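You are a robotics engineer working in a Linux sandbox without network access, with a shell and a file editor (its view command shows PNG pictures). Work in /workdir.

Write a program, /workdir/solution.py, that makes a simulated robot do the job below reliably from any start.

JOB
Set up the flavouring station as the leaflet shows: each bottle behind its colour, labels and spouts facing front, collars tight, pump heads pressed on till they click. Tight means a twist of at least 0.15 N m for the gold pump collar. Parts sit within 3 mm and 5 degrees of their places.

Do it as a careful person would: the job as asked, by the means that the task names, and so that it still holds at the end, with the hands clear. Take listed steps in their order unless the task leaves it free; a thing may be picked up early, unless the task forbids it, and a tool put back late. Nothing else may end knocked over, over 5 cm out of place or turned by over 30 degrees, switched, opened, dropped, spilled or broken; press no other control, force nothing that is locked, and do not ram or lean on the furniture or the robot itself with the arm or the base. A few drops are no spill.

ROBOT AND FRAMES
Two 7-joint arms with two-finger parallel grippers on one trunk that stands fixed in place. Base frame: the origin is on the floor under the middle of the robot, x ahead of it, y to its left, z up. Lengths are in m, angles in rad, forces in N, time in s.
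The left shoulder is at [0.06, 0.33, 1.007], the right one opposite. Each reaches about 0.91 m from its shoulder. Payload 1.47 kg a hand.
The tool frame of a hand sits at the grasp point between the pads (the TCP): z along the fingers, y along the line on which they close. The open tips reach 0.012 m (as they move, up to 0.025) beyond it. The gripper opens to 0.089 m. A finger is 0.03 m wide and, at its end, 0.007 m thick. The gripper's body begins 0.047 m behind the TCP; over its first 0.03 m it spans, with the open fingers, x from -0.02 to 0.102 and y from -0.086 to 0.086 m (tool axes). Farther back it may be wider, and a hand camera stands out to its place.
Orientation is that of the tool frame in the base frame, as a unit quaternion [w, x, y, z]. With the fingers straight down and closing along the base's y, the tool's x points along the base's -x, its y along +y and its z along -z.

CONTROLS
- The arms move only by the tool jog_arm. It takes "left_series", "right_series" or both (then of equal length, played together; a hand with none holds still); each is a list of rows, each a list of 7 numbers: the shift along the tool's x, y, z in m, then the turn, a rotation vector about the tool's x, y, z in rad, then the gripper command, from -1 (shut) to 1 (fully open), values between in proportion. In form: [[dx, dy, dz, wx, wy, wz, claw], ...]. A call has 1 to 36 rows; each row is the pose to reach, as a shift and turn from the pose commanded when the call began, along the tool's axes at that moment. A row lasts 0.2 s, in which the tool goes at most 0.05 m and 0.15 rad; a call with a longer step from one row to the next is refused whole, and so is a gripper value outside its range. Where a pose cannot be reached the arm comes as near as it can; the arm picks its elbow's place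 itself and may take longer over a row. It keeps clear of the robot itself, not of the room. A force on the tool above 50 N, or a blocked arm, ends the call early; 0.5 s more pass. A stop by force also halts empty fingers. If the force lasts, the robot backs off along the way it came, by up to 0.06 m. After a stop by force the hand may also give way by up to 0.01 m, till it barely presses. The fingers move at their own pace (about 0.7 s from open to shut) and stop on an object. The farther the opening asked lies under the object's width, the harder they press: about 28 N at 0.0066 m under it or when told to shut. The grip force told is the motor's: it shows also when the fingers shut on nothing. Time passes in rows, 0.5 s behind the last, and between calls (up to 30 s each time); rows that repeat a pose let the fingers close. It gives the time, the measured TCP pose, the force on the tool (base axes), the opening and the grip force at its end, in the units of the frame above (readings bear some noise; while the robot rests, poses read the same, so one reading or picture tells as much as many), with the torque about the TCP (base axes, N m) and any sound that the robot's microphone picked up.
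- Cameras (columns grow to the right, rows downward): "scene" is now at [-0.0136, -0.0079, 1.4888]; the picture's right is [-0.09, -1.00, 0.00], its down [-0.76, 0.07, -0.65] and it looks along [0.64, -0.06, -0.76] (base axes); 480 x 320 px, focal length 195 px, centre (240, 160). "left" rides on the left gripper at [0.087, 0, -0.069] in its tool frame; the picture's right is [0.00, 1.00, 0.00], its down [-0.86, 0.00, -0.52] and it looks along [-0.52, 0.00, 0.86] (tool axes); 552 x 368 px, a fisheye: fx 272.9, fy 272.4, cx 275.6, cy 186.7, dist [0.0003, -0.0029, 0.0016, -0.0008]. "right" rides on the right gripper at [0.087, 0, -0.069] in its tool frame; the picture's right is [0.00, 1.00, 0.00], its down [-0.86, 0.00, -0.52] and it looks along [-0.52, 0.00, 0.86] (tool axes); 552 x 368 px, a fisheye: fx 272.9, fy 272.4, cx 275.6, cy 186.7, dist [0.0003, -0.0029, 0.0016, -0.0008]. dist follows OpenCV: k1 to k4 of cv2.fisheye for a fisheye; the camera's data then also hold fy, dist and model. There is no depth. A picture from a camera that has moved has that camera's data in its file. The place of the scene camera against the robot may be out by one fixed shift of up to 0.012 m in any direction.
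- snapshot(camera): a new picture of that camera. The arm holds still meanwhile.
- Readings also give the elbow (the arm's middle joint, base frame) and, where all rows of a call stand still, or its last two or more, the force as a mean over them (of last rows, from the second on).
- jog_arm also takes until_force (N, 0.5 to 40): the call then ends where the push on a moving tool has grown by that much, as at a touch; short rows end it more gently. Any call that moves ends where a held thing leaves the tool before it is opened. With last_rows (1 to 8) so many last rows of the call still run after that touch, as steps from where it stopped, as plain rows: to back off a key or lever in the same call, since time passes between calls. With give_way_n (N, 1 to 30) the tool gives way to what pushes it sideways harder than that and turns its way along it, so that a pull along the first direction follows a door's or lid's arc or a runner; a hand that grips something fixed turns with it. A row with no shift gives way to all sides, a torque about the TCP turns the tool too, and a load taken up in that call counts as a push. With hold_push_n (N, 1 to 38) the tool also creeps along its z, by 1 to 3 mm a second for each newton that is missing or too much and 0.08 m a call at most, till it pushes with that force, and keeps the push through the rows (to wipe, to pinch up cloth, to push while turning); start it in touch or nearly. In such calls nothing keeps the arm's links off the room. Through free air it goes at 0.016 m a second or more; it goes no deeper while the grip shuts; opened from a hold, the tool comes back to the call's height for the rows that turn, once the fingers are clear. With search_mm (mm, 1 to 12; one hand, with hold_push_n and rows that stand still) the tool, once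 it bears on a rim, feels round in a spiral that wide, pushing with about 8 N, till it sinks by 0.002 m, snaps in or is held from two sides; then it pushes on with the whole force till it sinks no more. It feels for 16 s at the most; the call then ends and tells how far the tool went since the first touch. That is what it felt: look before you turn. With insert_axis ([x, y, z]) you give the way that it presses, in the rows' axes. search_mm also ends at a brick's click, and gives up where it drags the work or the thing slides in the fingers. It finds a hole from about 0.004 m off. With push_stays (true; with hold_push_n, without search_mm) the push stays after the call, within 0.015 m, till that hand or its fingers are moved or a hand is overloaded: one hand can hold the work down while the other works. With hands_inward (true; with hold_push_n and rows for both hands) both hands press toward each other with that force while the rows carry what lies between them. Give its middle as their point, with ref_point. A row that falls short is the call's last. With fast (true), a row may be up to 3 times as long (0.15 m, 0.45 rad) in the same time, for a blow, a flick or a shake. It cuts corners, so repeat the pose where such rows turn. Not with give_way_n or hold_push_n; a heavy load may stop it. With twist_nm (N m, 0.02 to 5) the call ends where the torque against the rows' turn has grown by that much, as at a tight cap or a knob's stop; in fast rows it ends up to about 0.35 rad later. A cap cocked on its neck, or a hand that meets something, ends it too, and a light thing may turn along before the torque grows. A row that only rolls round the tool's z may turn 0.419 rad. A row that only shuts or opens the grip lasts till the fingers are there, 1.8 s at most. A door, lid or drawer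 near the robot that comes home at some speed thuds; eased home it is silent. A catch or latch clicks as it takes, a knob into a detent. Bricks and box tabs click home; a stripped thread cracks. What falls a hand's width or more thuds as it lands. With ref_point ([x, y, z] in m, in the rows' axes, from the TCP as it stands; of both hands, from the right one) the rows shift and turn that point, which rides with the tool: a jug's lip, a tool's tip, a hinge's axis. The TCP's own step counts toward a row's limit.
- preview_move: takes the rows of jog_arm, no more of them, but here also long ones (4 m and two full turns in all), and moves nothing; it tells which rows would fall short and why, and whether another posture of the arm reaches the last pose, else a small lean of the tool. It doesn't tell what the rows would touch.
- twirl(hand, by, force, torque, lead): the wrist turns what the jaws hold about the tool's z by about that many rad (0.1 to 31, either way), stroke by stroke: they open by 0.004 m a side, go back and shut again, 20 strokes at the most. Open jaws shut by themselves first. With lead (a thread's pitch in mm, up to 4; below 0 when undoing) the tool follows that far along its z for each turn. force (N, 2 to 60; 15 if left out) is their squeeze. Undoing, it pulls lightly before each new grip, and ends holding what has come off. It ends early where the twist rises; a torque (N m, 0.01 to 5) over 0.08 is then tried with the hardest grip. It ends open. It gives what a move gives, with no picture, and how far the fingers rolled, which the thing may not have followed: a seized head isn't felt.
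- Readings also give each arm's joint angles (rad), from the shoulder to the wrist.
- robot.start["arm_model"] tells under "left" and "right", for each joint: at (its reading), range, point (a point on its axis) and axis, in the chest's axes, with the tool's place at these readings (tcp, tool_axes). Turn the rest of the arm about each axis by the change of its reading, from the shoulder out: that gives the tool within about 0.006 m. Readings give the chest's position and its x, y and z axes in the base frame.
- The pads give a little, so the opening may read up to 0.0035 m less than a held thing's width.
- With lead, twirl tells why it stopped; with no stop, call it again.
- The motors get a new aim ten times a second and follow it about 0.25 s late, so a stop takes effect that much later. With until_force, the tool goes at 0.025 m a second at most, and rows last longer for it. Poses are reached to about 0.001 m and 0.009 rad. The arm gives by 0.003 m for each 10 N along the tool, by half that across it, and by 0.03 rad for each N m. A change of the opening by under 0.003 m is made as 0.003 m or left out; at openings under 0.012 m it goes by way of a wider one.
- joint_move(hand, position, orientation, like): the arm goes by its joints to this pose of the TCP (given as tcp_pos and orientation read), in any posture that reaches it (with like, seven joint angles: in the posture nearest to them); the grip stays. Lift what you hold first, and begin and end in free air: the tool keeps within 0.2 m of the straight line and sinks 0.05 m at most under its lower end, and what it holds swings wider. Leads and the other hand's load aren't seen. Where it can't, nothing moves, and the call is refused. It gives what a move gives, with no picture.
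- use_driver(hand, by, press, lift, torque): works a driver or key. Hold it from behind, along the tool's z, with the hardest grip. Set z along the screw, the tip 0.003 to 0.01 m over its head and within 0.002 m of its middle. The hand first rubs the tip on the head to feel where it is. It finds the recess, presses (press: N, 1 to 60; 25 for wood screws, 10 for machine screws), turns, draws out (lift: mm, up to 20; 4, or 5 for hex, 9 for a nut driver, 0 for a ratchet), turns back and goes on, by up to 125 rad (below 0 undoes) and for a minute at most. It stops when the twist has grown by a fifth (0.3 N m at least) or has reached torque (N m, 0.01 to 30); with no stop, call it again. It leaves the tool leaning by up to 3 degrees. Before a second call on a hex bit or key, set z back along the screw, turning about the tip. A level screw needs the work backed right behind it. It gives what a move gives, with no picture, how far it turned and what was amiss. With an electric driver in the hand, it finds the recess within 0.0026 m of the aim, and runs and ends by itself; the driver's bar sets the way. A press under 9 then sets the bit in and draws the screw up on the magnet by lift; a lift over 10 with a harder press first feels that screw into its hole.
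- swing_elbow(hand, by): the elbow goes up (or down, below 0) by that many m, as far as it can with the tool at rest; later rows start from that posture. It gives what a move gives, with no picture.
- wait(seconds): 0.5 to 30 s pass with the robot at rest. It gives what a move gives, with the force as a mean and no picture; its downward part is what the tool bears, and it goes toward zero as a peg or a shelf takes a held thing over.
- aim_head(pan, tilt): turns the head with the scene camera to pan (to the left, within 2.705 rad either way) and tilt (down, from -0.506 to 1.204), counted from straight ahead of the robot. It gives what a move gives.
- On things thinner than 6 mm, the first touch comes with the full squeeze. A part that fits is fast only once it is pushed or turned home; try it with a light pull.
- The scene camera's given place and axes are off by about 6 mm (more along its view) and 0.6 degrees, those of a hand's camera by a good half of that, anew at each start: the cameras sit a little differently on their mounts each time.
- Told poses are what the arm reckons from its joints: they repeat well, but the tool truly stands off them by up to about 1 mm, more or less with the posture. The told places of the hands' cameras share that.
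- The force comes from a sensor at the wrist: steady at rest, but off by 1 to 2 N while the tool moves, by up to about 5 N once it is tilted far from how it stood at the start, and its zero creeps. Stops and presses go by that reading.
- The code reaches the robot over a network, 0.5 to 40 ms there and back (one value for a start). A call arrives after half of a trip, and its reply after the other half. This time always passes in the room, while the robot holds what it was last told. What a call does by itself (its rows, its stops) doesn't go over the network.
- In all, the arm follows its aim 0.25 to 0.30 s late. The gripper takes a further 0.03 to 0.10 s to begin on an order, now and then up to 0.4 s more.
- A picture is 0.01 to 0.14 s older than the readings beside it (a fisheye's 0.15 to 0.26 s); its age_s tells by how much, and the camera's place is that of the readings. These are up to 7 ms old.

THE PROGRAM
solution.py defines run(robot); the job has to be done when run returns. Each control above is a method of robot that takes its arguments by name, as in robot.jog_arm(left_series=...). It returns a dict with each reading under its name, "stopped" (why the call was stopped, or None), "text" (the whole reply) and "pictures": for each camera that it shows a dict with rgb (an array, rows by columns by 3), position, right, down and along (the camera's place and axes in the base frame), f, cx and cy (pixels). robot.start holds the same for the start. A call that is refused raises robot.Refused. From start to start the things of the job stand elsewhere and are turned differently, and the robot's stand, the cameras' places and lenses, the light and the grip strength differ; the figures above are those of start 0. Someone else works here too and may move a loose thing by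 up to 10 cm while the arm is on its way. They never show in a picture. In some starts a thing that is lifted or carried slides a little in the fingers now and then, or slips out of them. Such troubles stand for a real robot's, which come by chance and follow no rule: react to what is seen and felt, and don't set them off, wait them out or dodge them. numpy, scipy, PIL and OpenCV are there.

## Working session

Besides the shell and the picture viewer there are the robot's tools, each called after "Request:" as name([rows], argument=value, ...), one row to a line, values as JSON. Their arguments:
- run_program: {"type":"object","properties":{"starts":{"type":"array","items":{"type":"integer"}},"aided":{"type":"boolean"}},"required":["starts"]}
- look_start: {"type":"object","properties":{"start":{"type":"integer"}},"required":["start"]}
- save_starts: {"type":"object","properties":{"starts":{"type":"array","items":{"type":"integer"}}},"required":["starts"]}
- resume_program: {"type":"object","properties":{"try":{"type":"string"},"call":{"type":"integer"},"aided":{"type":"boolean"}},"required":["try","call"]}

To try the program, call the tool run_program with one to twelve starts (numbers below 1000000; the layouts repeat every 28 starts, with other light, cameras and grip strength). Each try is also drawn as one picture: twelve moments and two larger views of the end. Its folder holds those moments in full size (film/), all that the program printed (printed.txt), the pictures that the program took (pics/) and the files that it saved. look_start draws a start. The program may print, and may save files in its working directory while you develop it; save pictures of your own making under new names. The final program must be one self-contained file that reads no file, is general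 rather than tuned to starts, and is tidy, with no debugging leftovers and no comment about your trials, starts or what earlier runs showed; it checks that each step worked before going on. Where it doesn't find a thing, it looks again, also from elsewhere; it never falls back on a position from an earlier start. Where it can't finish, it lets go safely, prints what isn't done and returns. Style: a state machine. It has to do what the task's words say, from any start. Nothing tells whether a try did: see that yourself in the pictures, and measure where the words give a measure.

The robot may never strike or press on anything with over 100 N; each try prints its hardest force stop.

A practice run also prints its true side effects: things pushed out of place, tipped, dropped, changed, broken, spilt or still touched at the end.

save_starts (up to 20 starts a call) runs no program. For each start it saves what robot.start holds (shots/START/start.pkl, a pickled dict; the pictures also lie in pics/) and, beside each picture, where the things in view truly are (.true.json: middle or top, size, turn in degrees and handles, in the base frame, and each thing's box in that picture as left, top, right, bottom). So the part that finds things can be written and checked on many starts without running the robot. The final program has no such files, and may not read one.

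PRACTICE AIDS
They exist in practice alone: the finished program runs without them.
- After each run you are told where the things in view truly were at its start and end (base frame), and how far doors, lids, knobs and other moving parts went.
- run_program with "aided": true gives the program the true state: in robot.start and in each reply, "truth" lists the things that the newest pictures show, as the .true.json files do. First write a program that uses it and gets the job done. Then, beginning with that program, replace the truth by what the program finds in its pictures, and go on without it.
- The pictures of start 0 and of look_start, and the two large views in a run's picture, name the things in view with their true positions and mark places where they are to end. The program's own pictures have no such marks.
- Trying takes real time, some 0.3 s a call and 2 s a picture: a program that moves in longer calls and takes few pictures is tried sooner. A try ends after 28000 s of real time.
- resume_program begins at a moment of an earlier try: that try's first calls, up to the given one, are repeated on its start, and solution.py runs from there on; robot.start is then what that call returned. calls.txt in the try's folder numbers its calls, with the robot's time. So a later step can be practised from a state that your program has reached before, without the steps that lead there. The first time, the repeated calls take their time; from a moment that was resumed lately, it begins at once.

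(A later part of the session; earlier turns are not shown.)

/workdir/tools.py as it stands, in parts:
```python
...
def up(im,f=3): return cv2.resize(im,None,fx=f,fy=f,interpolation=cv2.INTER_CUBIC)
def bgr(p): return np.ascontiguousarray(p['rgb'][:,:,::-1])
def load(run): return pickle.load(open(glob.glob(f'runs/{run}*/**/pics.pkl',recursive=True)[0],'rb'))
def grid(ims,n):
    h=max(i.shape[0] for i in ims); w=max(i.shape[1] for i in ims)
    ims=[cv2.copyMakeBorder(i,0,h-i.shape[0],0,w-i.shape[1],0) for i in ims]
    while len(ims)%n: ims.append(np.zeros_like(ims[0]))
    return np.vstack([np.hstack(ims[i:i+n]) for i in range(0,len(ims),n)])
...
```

View /workdir/v/a.png

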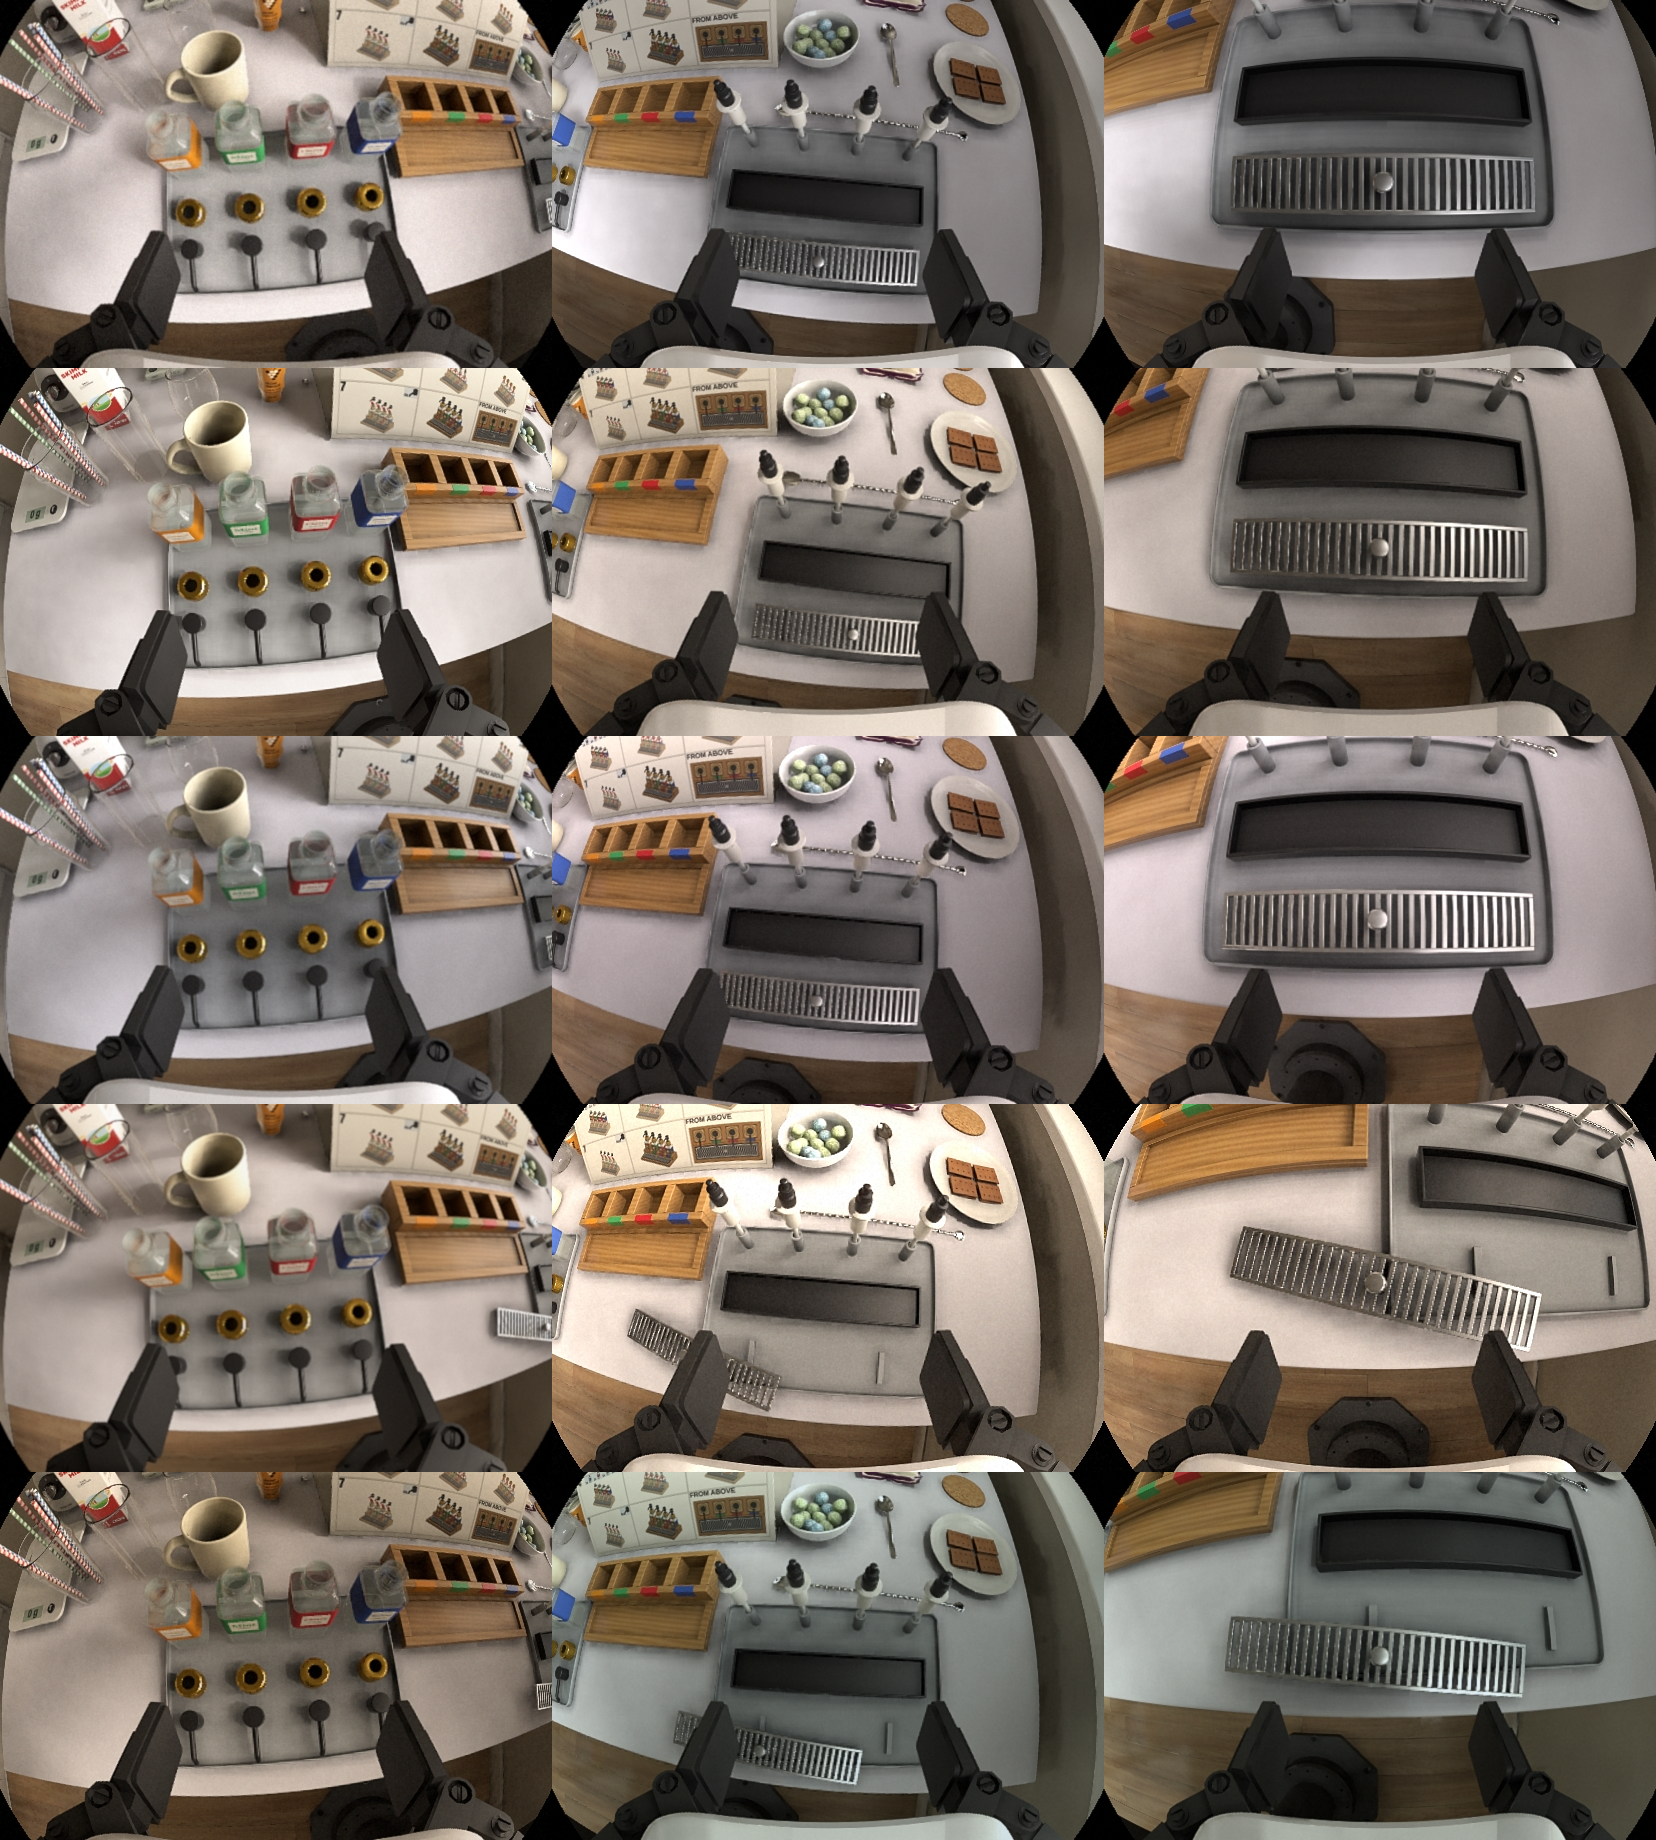

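View /workdir/v/b.png

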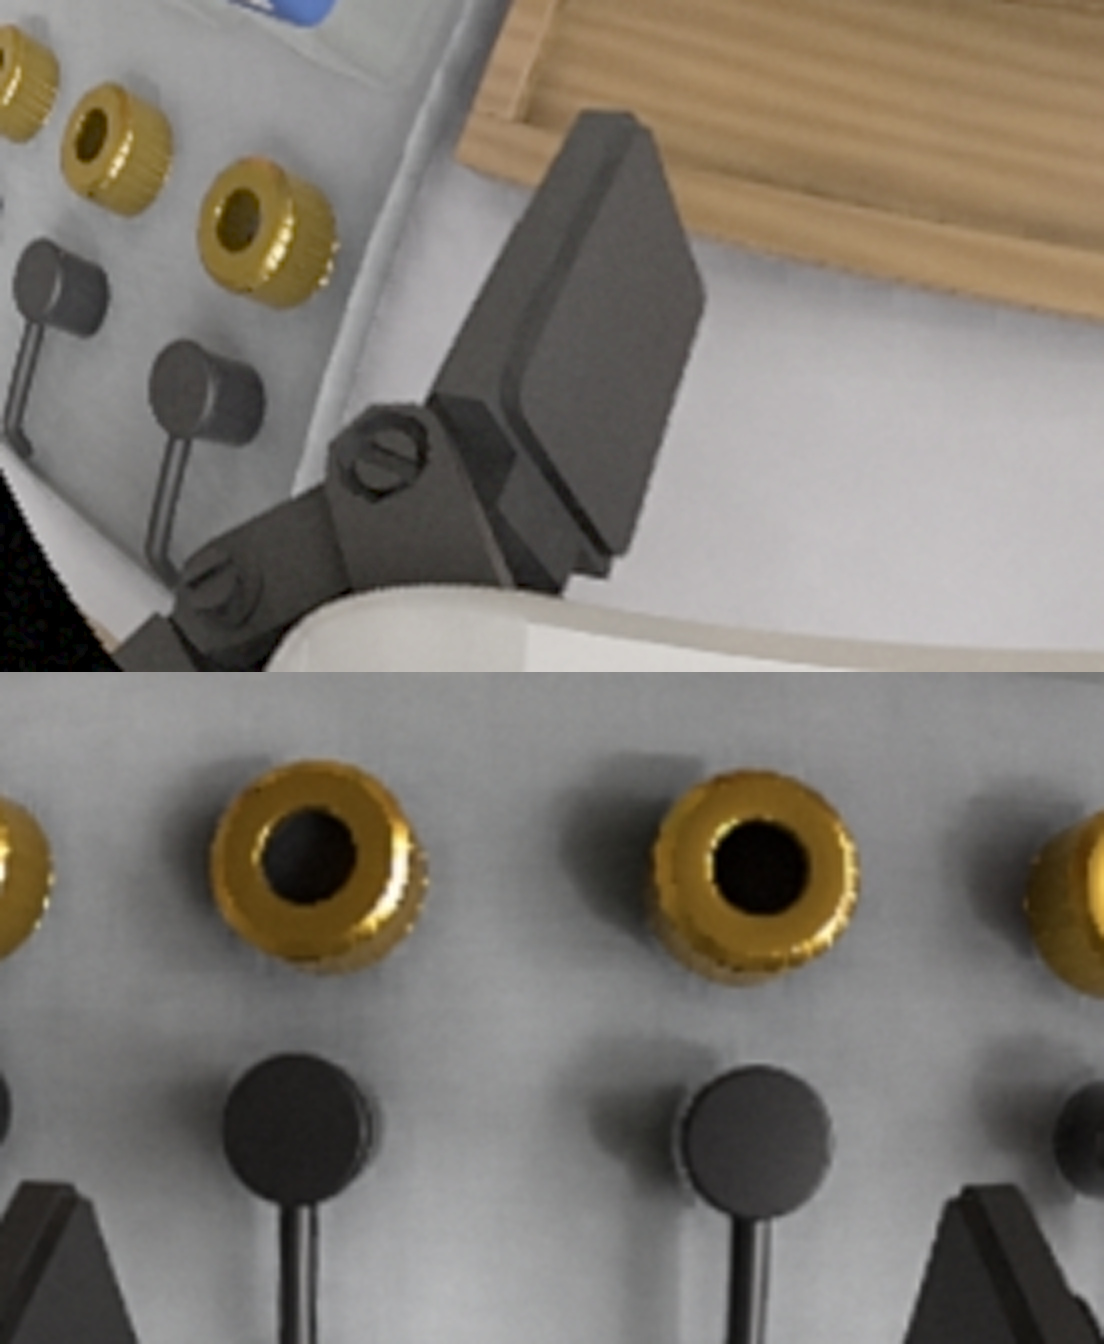

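```bash
cd /workdir && mkdir -p src && cat > src/p1_geometry.py <<'EOF'
"""Sets up the flavouring station: pan, grate, bottles, pumps, collars and heads, in the leaflet's order."""
import cv2
import numpy as np
from scipy.spatial import ConvexHull
from scipy.spatial.transform import Rotation

MM = 0.001
DEG = np.pi / 180
UP = np.array([0.0, 0.0, 1.0])


# ---------------------------------------------------------------- poses (4 x 4 matrices)

def pose(position=(0, 0, 0), axes=None):
    result = np.eye(4)
    result[:3, 3] = position
    if axes is not None:
        result[:3, :3] = axes
    return result


def turn(x=0.0, y=0.0, z=0.0):
    return Rotation.from_rotvec([x, y, z]).as_matrix()


def screw(six):
    """The pose made of a shift and a rotation vector."""
    return pose(six[:3], turn(*six[3:]))


def unscrew(frame):
    return np.r_[frame[:3, 3], Rotation.from_matrix(frame[:3, :3]).as_rotvec()]


def inverse(frame):
    return pose(-frame[:3, :3].T @ frame[:3, 3], frame[:3, :3].T)


def carry(frame, points):
    return np.asarray(points) @ frame[:3, :3].T + frame[:3, 3]


def shifted(frame, by):
    return pose(frame[:3, 3] + by, frame[:3, :3])


def heading(frame):
    return np.arctan2(frame[1, 0] - frame[0, 1], frame[0, 0] + frame[1, 1])


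def lean(frame):
    return np.arccos(np.clip(frame[2, 2], -1, 1))


def unit(vectors):
    return vectors / (np.linalg.norm(vectors, axis=-1, keepdims=True) + 1e-12)


# ---------------------------------------------------------------- shapes (given in mm)

class Solid:
    """A convex piece of a thing. Its look names the colour that tells it from its surroundings."""

    def __init__(self, corners, look=None):
        corners = np.array(corners, float) * MM
        hull = ConvexHull(corners)
        self.look = look
        self.planes = np.unique(hull.equations.round(7), axis=0)
        self.centre = (corners.min(0) + corners.max(0)) / 2
        self.radius = np.linalg.norm(corners - self.centre, axis=1).max()
        rows = []
        for face, others in enumerate(hull.neighbors):
            for corner, other in enumerate(others):
                normals = hull.equations[[face, other], :3]
                if face < other and normals[0] @ normals[1] < 0.9999:
                    a, b = corners[np.delete(hull.simplices[face], corner)]
                    count = max(1, round(np.linalg.norm(b - a) / (2.5 * MM)))
                    rows += [(a + (b - a) * (k + 0.5) / count, unit(b - a), *normals) for k in range(count)]
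        self.points, self.tangents, self.normals_a, self.normals_b = np.array(rows).transpose(1, 0, 2)

    def entry(self, eye, rays):
        """How far each ray runs before it enters the solid."""
        depth = np.full(len(rays), np.inf)
        offset = self.centre - eye
        near = offset @ offset - (rays @ offset) ** 2 < self.radius ** 2
        slope = rays[near] @ self.planes[:, :3].T
        reach = -(self.planes[:, :3] @ eye + self.planes[:, 3]) / np.where(slope == 0, 1e-12, slope)
        enter = np.where(slope < 0, reach, -np.inf).max(1)
        leave = np.where(slope >= 0, reach, np.inf).min(1)
        depth[near] = np.where((enter < leave) & (enter > 0), enter, np.inf)
        return depth

    def gap(self, points):
        """A lower bound of the distance of the nearest point."""
        return (points @ self.planes[:, :3].T + self.planes[:, 3]).max(1).min()


def box(xs, ys, zs, look=None):
    return Solid([(x, y, z) for x in xs for y in ys for z in zs], look)


def lathe(rings, look=None, sides=32):
    """A round solid from (diameter, height) pairs."""
    angles = np.arange(sides) * 2 * np.pi / sides
    return Solid([(d / 2 * np.cos(a), d / 2 * np.sin(a), z) for d, z in rings for a in angles], look)


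def rod(diameter, low, high, look=None):
    return lathe([(diameter, low), (diameter, high)], look)


def slab(length, width, radius, zs, look=None):
    """A block with rounded upright edges."""
    angles = np.linspace(0, np.pi / 2, 4)
    return Solid([(sx * (length / 2 - radius + radius * np.cos(a)), sy * (width / 2 - radius + radius * np.sin(a)), z)
                  for a in angles for sx in (-1, 1) for sy in (-1, 1) for z in zs], look)
EOF
cat > src/p2_shapes.py <<'EOF'


FLAVOURS = {"orange": 99, "green": 33, "red": -33, "blue": -99}

STAND = [box((-72, 72), (-138, 138), (0, 16), "wood"), box((2, 72), (-138, 138), (16, 46), "wood")]
STAND += [box((1.8, 12), (y - 17, y + 17), (36, 46.2), colour) for colour, y in FLAVOURS.items()]


def finger_tip(opening):
    """How far the finger tips stand out beyond the TCP."""
    return np.sqrt(0.055 ** 2 - (opening / 2 - 0.0089) ** 2) - 0.03004


def hand_shape(opening):
    """The gripper in the tool frame."""
    inner, tip = opening / 2 / MM, finger_tip(opening) / MM
    solids = [box((-37, 37), (-52, 52), (-150, -72))]
    for side in (-1, 1):
        def piece(half, outline, look=None):
            return Solid([(x, side * y, z) for x in (-half, half) for y, z in outline], look)
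        solids += [piece(15, [(inner, tip), (inner + 7, tip), (inner + 13, tip - 39), (inner, tip - 39)], "black"),
                   piece(18, [(inner + 3, tip - 39), (inner + 17, tip - 39), (inner + 34, tip - 58), (inner + 34, tip - 66),
                              (46, -92), (12, -78)])]
    return solids
EOF
cat > src/p3_vision.py <<'EOF'


# ---------------------------------------------------------------- seeing

LOOKS = {
    "black": lambda r, g, b: -(r + g + b) / 3,
    "white": lambda r, g, b: (r + g + b) / 3,
    "wood": lambda r, g, b: r - b,
    "gold": lambda r, g, b: np.minimum(r, 1.4 * g) - b,
    "orange": lambda r, g, b: 2 * np.minimum(r - g, g - b),
    "green": lambda r, g, b: g - np.maximum(r, b) + (g - r) / 2,
    "red": lambda r, g, b: r - g - np.abs(g - b),
    "blue": lambda r, g, b: b - np.maximum(r, g) + (b - r) / 2,
}
LOOK_INDEX = {look: index for index, look in enumerate(LOOKS)}
NO_LOOK, HIDDEN = len(LOOKS), len(LOOKS) + 1


class View:
    """One picture of a hand camera, with one map for each look."""

    def __init__(self, picture, tool, opening):
        self.tool, self.hand = tool, hand_shape(opening)
        self.camera = pose(picture["position"], np.array([picture[k] for k in ("right", "down", "along")]).T)
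        self.focal = np.array([picture["f"], picture["fy"]])
        self.centre = np.array([picture["cx"], picture["cy"]])
        self.bend = np.r_[picture["dist"][::-1], 1]
        self.rgb = picture["rgb"]
        rgb = cv2.GaussianBlur(self.rgb.astype(np.float32), (0, 0), 0.6)
        few = rgb[::4, ::4].reshape(-1, 3)
        grey = few[(few.min(1) > 0.7 * few.max(1)) & (few.min(1) > 50) & (few.max(1) < 250)]
        if len(grey) > 100:
            rgb /= np.median(grey / grey.mean(1, keepdims=True), axis=0)
        self.maps = np.array([look(*rgb.transpose(2, 0, 1)) for look in LOOKS.values()] + [0 * rgb[..., 0]])
        self.size = np.array(rgb.shape[1::-1])

    def pixels(self, points):
        """Where points of the camera's frame lie in the picture."""
        across = np.hypot(points[..., 0], points[..., 1]) + 1e-9
        angle = np.arctan2(across, points[..., 2])
        return self.centre + self.focal * points[..., :2] * (angle * np.polyval(self.bend, angle ** 2) / across)[..., None]

    def rays(self, pixels):
        flat = (pixels - self.centre) / self.focal
        bent = np.linalg.norm(flat, axis=-1, keepdims=True) + 1e-9
        angle = bent / np.polyval(self.bend, bent ** 2)
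        return np.concatenate([flat / bent * np.sin(angle), np.cos(angle)], axis=-1)

    def shows(self, pixels, margin=3):
        inside = ((pixels > margin) & (pixels < self.size - 1 - margin)).all(-1)
        return inside & (np.linalg.norm((pixels - self.centre) / self.focal, axis=-1) < 0.98)

    def sample(self, looks, pixels):
        pixels = np.clip(pixels, 0, self.size - 1.001)
        corner = pixels.astype(int)
        u, v, a, b = corner[..., 0], corner[..., 1], (pixels - corner)[..., 0], (pixels - corner)[..., 1]
        maps = self.maps
        return ((1 - b) * ((1 - a) * maps[looks, v, u] + a * maps[looks, v, u + 1])
                + b * ((1 - a) * maps[looks, v + 1, u] + a * maps[looks, v + 1, u + 1]))

    def signal(self, outline, pixels):
        """The value that falls across the outline, at pixels given as (..., marks, 2)."""
        return self.sample(outline.inner, pixels) - self.sample(outline.outer, pixels)

    def light(self, pixels):
        return self.sample(LOOK_INDEX["white"], pixels) + 20


def cast(scene, rays):
    """Depth and look of what each ray meets first. The scene lists (solids, pose in the camera's frame, opaque)."""
    depths, looks = np.full(len(rays), np.inf), np.full(len(rays), NO_LOOK)
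    for solids, frame, unknown in scene:
        eye, local = inverse(frame)[:3, 3], rays @ frame[:3, :3]
        for solid in solids:
            depth = solid.entry(eye, local)
            looks[depth < depths] = LOOK_INDEX.get(solid.look, unknown)
            depths = np.minimum(depth, depths)
    return depths, looks


class Outline:
    """Marks along those edges of a thing at which the picture should change from one look to another."""

    def __init__(self, view, solids, frame, others, most=400):
        eye = inverse(frame)[:3, 3]
        points, tangents = [], []
        for solid in solids:
            if solid.look:
                front_a = ((eye - solid.points) * solid.normals_a).sum(1) > 0
                front_b = ((eye - solid.points) * solid.normals_b).sum(1) > 0
                sharp = (solid.normals_a * solid.normals_b).sum(1) < 0.8
                keep = (front_a != front_b) | (front_a & sharp)
                points.append(solid.points[keep])
                tangents.append(solid.tangents[keep])
        points, tangents = np.vstack(points), np.vstack(tangents)
        keep = np.flatnonzero(view.shows(view.pixels(carry(frame, points))))
        keep = keep[np.linspace(0, len(keep) - 1, min(len(keep), 3 * most)).astype(int)]
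        points, tangents = points[keep], tangents[keep]
        seen = carry(frame, points)
        pixels = view.pixels(seen)
        along = view.pixels(carry(frame, points + MM * tangents)) - pixels
        normals = unit(along) @ [[0, 1], [-1, 0]]
        own = [(solids, frame, NO_LOOK)]
        depths, looks = cast(own + others, view.rays(np.vstack([pixels + k * normals for k in (0, -0.4, 0.4, -2, 2)])))
        depths, looks = depths.reshape(5, -1), looks.reshape(5, -1)
        distance = np.linalg.norm(seen, axis=1)
        keep = (depths[0] > distance - 0.7 * MM) & (looks[1] != looks[2]) & (looks[1:3] == looks[3:]).all(0)
        keep &= (looks[1:] != HIDDEN).all(0) & (np.linalg.norm(along, axis=1) > 0.3 * view.focal[0] * MM / distance)
        keep = np.flatnonzero(keep)
        keep = keep[np.linspace(0, len(keep) - 1, min(len(keep), most)).astype(int)]
        self.points, self.pixels, self.normals = points[keep], pixels[keep], normals[keep]
        self.tangents = tangents[keep]
        self.inner, self.outer = looks[1, keep], looks[2, keep]

    def measure(self, view, reach):
        """Looks for each mark's edge within reach pixels; gives its offset along the normal and its clearness."""
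        steps = np.arange(-reach - 1, reach + 1.01, 0.5)
        lines = self.pixels + steps[:, None, None] * self.normals
        aside = self.normals @ [[0, 1], [-1, 0]]
        profile = sum(view.signal(self, lines + k * aside) for k in (-1, 0, 1)) / 3
        fall = profile[:-2] - profile[2:]
        peak = (fall[1:-1] >= fall[:-2]) & (fall[1:-1] > fall[2:])
        best = (np.where(peak, fall[1:-1], 0) * np.exp(-0.5 * (steps[2:-2, None] / reach) ** 2)).argmax(0)
        marks = np.arange(len(best))
        before, at, after = (fall[best + k, marks] for k in range(3))
        offsets = steps[best + 2] + 0.25 * (after - before) / np.maximum(2 * at - before - after, 1e-6)
        clearness = np.clip(at / view.light(self.pixels) / 0.06, 0, 1) * peak[best, marks]
        return np.where(clearness > 0, offsets, 0), clearness


def refine(sights, spread, reaches=(5, 3, 2, 2)):
    """Fits parameters so that modelled edges fall on the pictures' edges.

    Each sight is (view, solids, place, others): place(x) is the thing's pose in the camera's frame and others(x)
    the scene round it. Spread is how far each parameter is expected to lie from zero.
    Gives the parameters, their covariance and, for each sight, the share of marks that found their edge."""
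    spread = np.array(spread, float)
    x = np.zeros(len(spread))
    for reach in reaches:
        outlines = [Outline(view, solids, place(x * spread), others(x * spread)) for view, solids, place, others in sights]
        found = [outline.measure(sight[0], reach) for outline, sight in zip(outlines, sights)]
        clear = np.concatenate([clearness for _, clearness in found])
        trust = np.concatenate([np.full(len(c), min(1, 40 / max(len(c), 1)) / 0.3 ** 2) for _, c in found])

        def misses(x):
            return np.concatenate([((view.pixels(carry(place(x * spread), o.points)) - o.pixels) * o.normals).sum(1) - f[0]
                                   for (view, _, place, _), o, f in zip(sights, outlines, found)])
        start, miss = x, misses(x)
        slopes = np.array([(misses(x + 0.01 * step) - miss) / 0.01 for step in np.eye(len(x))]).T
        for scale in (reach, reach / 2, reach / 3, reach / 4, reach / 4):
            weights = trust * clear / (1 + ((miss + slopes @ (x - start)) / scale) ** 2) ** 2
            normal = slopes.T @ (weights[:, None] * slopes) + np.eye(len(x))
            x = np.linalg.solve(normal, slopes.T @ (weights * (slopes @ start - miss)))
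    hits = np.split(clear * (np.abs(misses(x)) < 1), np.cumsum([len(o.points) for o in outlines])[:-1])
    return x * spread, np.linalg.inv(normal) * np.outer(spread, spread), [h.sum() / max(len(h), 15) for h in hits]
EOF
cat > build.sh <<'EOF'
#!/bin/sh
cd /workdir && cat src/p[0-9]*.py > ${1:-sol.py}
EOF
chmod +x build.sh && ./build.sh
cat > dev.py <<'EOF'
from tools import *
import sol as S
from sol import *
np.set_printoptions(precision=2,suppress=True,linewidth=200)
def view(p): return View(p,pose(p['tcp'],p['R']),p['opening'])
def tpose(t):
    return pose([*t['centre'][:2],t['foot_top_z'][0]],turn(z=(t['yaw']+90)*DEG))
def find_t(P,name):
    out={}
    for p in P:
        for t in p['truth'] or []:
            if name in t['name']: out[tuple(t['centre'])]=t
    return list(out.values())
def draw(v,items,f=3,roi=None,gamma=0.8,reach=2):
    im=up(np.ascontiguousarray(v.rgb[:,:,::-1]),f); im=(255*(im/255.)**gamma).astype(np.uint8)
    allp=[]
    for solids,frame,others in items:
        o=Outline(v,solids,frame,others); off,c=o.measure(v,reach); allp.append(o.pixels)
        for q,n,d,cc in zip(o.pixels,o.normals,off,c):
            a=((q+.5)*f-.5); col=(0,255,0) if cc>.5 and abs(d)<.5 else (0,255,255) if cc>.5 and abs(d)<1 else (0,0,255)
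            cv2.circle(im,tuple((a*16).astype(int)),16,col,-1,cv2.LINE_AA,4)
    if roi=='auto':
        q=np.vstack(allp)
        if len(q):
            a=np.maximum(q.min(0)-15,0).astype(int); b=(q.max(0)+15).astype(int); im=im[a[1]*f:b[1]*f,a[0]*f:b[0]*f]
    elif roi: im=im[roi[1]*f:roi[3]*f,roi[0]*f:roi[2]*f]
    return im
EOF
cat > t1.py <<'EOF'
from dev import *
import time
for s in (0,3,5,7,10,14):
    P=load('010_start%d'%s); St=tpose(find_t(P,'stand')[0])
    for h in('left','right'):
        V=[view(p) for p in P if p['cam']==h and p['tag']=='stand']
        M0=inverse(V[0].tool)@V[0].camera
        t=time.time()
        sights=[]
        for i,v in enumerate(V):
            cam=lambda x,v=v: v.camera@screw(x[:6])
            hand=lambda x,v=v,cam=cam:[(v.hand,inverse(cam(x))@v.tool,HIDDEN)]
            sights.append((v,STAND,lambda x,cam=cam,i=i: inverse(cam(x))@shifted(St@screw([*x[6:9],0,0,x[9]]),x[10+3*i:13+3*i]),hand))
        x,C,sc=refine(sights,[.004]*3+[.007]*3+[.005]*3+[.02]+[.0004]*12,(8,6,4,3,2,2))
        print(s,h,'told',M0[:3,3]*1e3,'d',x[:3]*1e3,x[3:6]/DEG,'stand',x[6:9]*1e3,round(x[9]/DEG,2),'sd',np.sqrt(np.diag(C))[:3]*1e3,np.array(sc),round(time.time()-t,1))
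        if s==7 and h=='left':
            cv2.imwrite('v/a.png',grid([draw(v,[(STAND,pl(x),ot(x)),(v.hand,ot(x)[0][1],[])],f=3) for v,_,pl,ot in sights[2:]],1))
EOF
python3 t1.py
```

```text
0 left told [ 86.84   0.07 -69.32] d [ 1.82  0.97 -2.82] [-0.22 -0.08 -0.05] stand [ 0.7   1.03 -0.89] 0.19 sd [0.75 0.83 1.29] [0.82 0.81 0.81 0.56] 0.2
0 right told [ 86.7    0.51 -69.91] d [-0.76  1.6  -4.16] [-0.04 -0.26 -0.07] stand [-0.31 -0.47  0.05] -0.15 sd [0.76 0.82 1.28] [0.82 0.78 0.81 0.57] 0.3
3 left told [ 86.89   0.08 -69.41] d [-2.73 -1.52  0.44] [ 0.38 -0.1  -0.14] stand [-0.17  1.2   1.02] 0.32 sd [0.73 0.81 1.29] [0.89 0.81 0.88 0.57] 0.3
3 right told [ 86.36   0.29 -67.33] d [  1.62   3.76 -10.47] [-0.57  0.05 -0.35] stand [ 0.01 -2.9  -2.35] -0.02 sd [0.77 0.86 1.29] [0.82 0.8  0.81 0.61] 0.2
5 left told [ 87.    -0.01 -69.57] d [ 1.89  1.63 -5.21] [ 0.07 -0.5  -0.09] stand [-0.6   0.12 -1.77] -0.02 sd [0.78 0.86 1.32] [0.79 0.8  0.84 0.54] 0.2
5 right told [ 87.29   0.38 -69.37] d [ 2.21  1.76 -1.37] [ 0.09 -0.23  0.18] stand [-0.68 -0.69  3.16] -0.04 sd [0.75 0.82 1.3 ] [0.82 0.74 0.8  0.56] 0.2
7 left told [ 86.63   0.2  -69.7 ] d [2.65 2.96 0.01] [ 0.16 -0.22  0.15] stand [ 1.56  2.21 -0.09] 0.1 sd [0.75 0.84 1.29] [0.84 0.77 0.84 0.55] 0.3
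7 right told [ 87.3   -0.47 -69.68] d [-2.14  1.73  1.49] [ 0.12 -0.17 -0.16] stand [-1.4  -0.08  0.38] 0.14 sd [0.74 0.82 1.28] [0.84 0.81 0.8  0.57] 0.3
10 left told [ 86.71   0.05 -69.15] d [ 0.05 -2.63  2.06] [-0.19 -0.31 -0.1 ] stand [1.32 1.14 0.98] 0.24 sd [0.74 0.82 1.29] [0.78 0.75 0.81 0.62] 0.3
10 right told [ 86.6    0.55 -69.67] d [ 2.06  5.05 -0.72] [ 0.05 -0.02  0.2 ] stand [-0.76 -1.1   1.55] 0.0 sd [0.76 0.81 1.29] [0.86 0.73 0.78 0.58] 0.3
14 left told [ 86.84   0.05 -69.42] d [-1.58  3.2   3.79] [-0.13 -0.04 -0.03] stand [ 0.56  0.65 -0.44] 0.32 sd [0.74 0.81 1.31] [0.85 0.82 0.83 0.55] 0.2
14 right told [ 86.74   0.27 -69.37] d [ 1.75  1.36 -6.14] [-0.03 -0.14  0.06] stand [ 1.05 -1.87 -2.24] -0.04 sd [0.79 0.84 1.29] [0.82 0.79 0.83 0.56] 0.2
```

View /workdir/v/a.png

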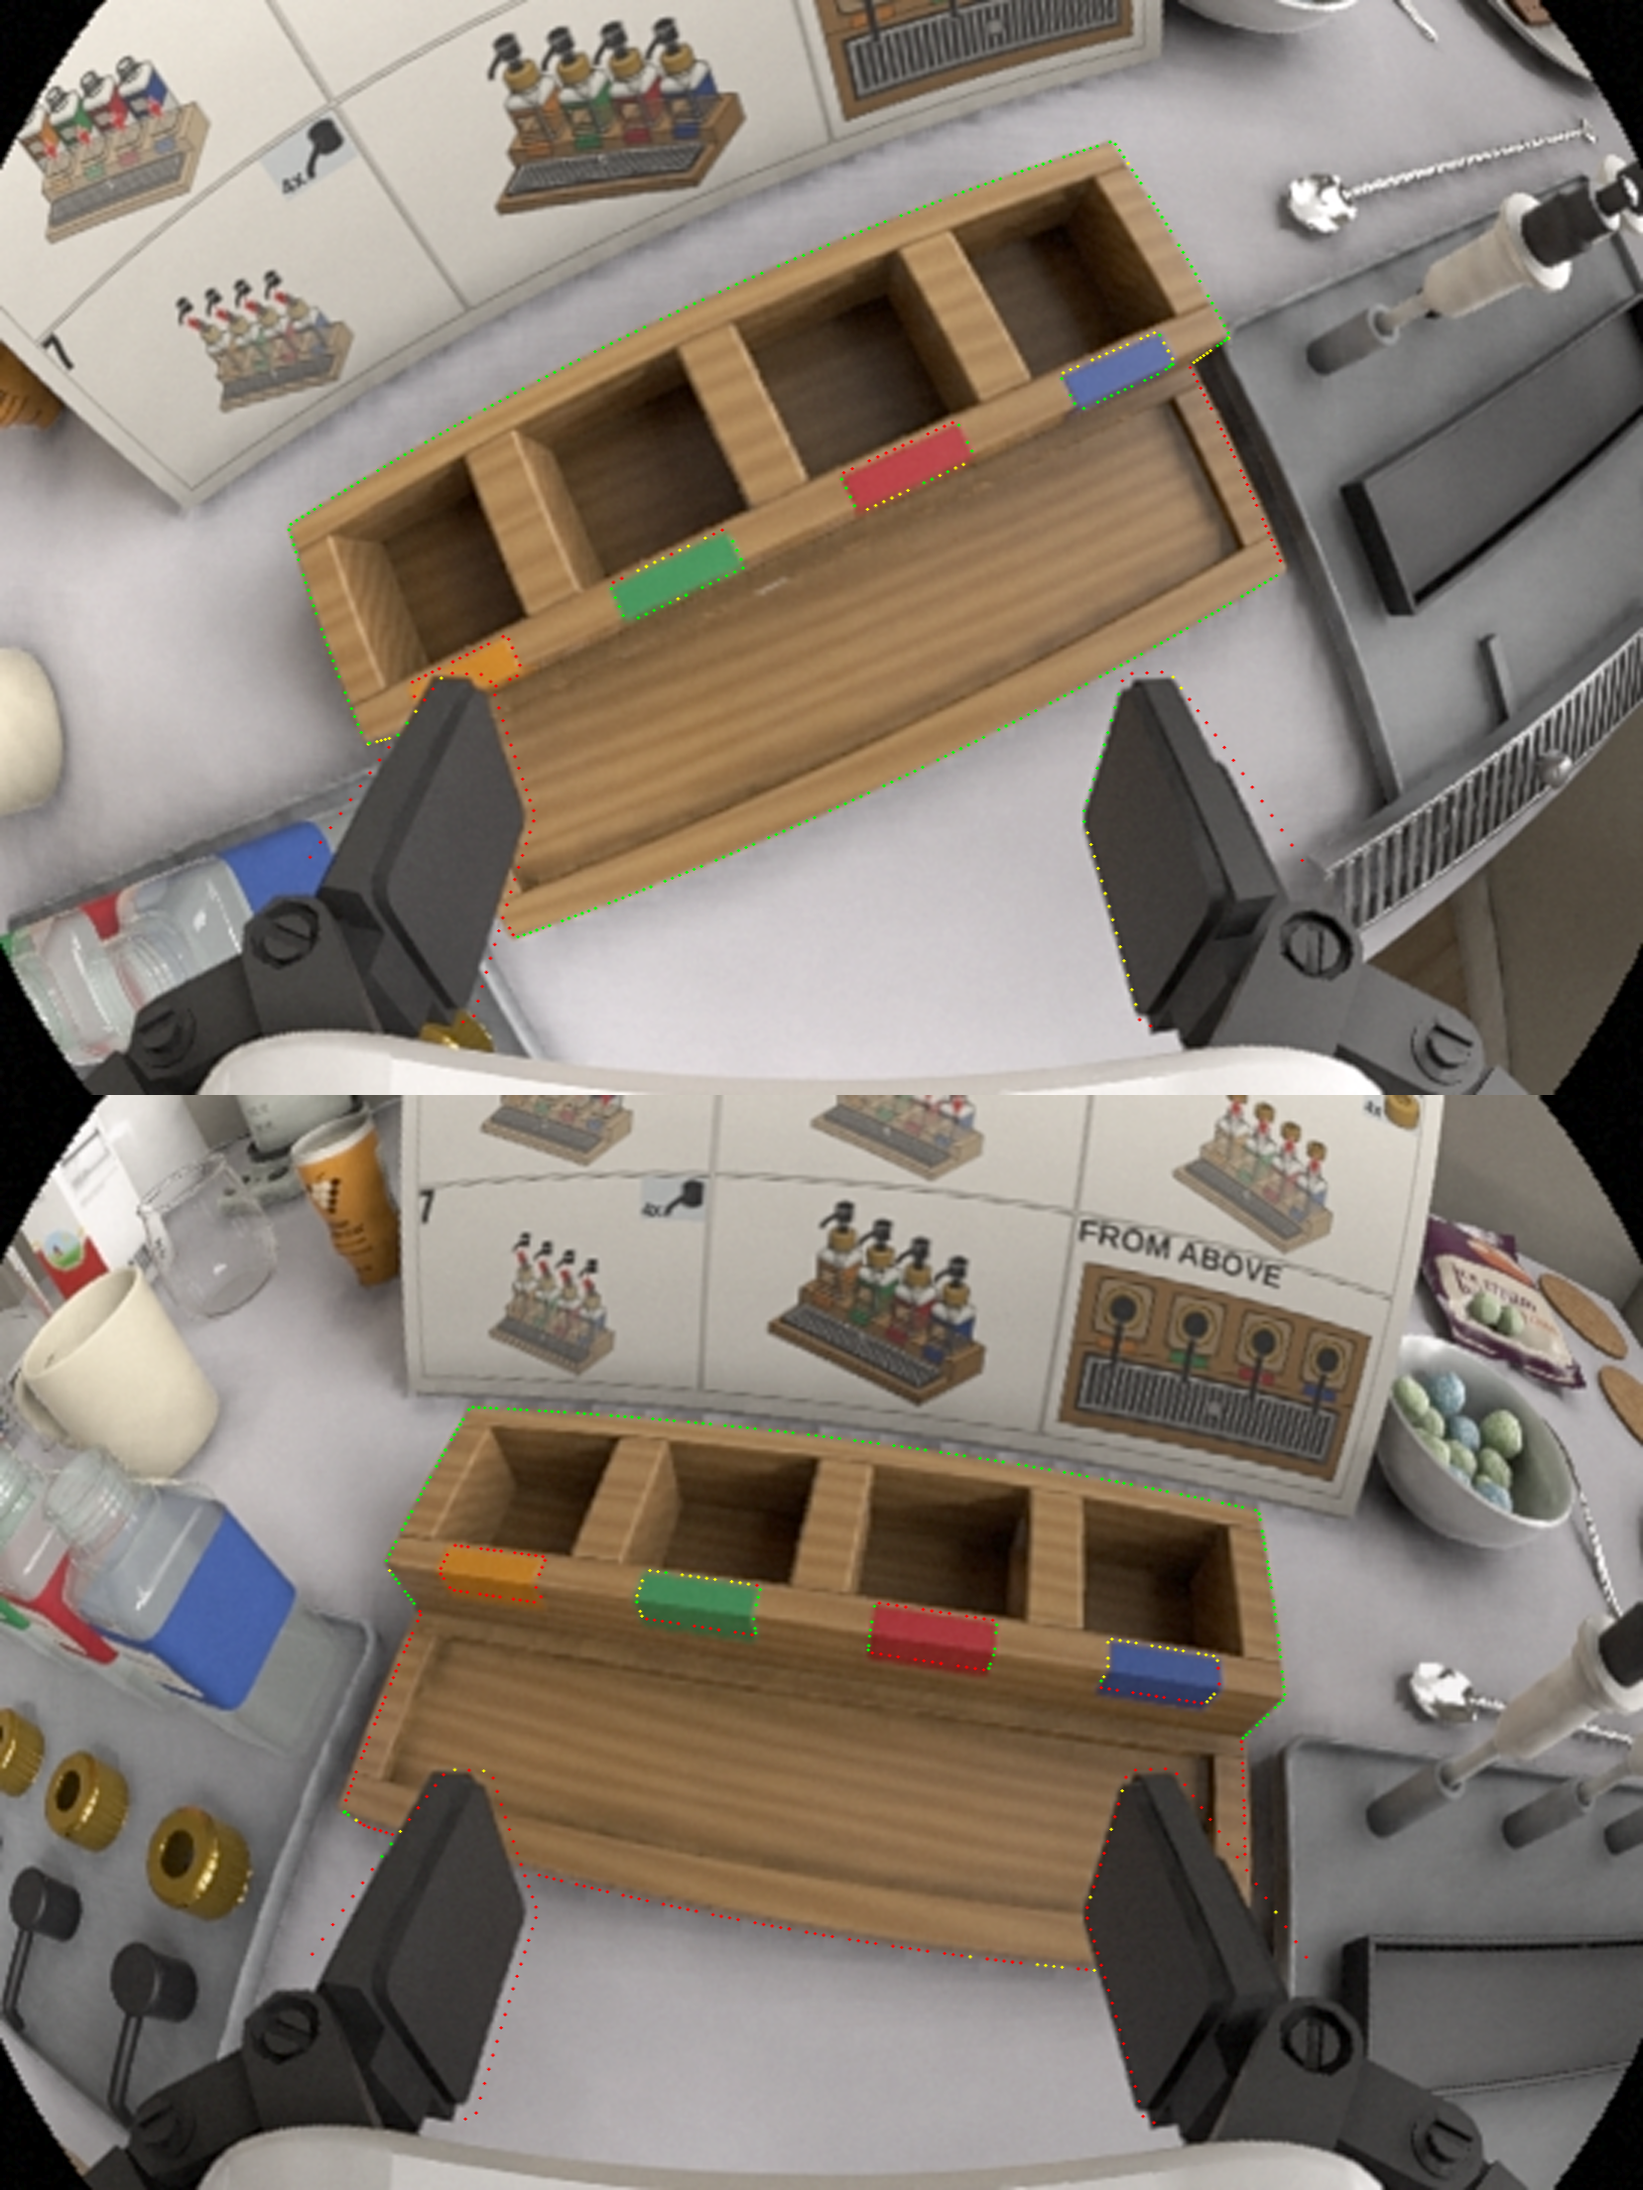

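```bash
cd /workdir && python3 -c "
from tools import *
P=load('010_start7')
Q=load('010_start10')
g=lambda im:(255*(im/255.)**0.8).astype(np.uint8)
cv2.imwrite('v/b.png',grid([g(up(bgr(P[10])[30:200,130:330],4)),g(up(bgr(P[4])[198:368,130:330],4)),g(up(bgr(Q[12])[100:270,60:260],4)),g(up(bgr(Q[12])[100:270,300:500],4))],2))
print([(p['tag'],p['cam']) for p in load('005')])
"
```

```text
[('pumps', 'right'), ('pumps', 'right'), ('grate', 'right'), ('collars', 'left'), ('bottles', 'left'), ('heads', 'left'), ('heads', 'left')]
```

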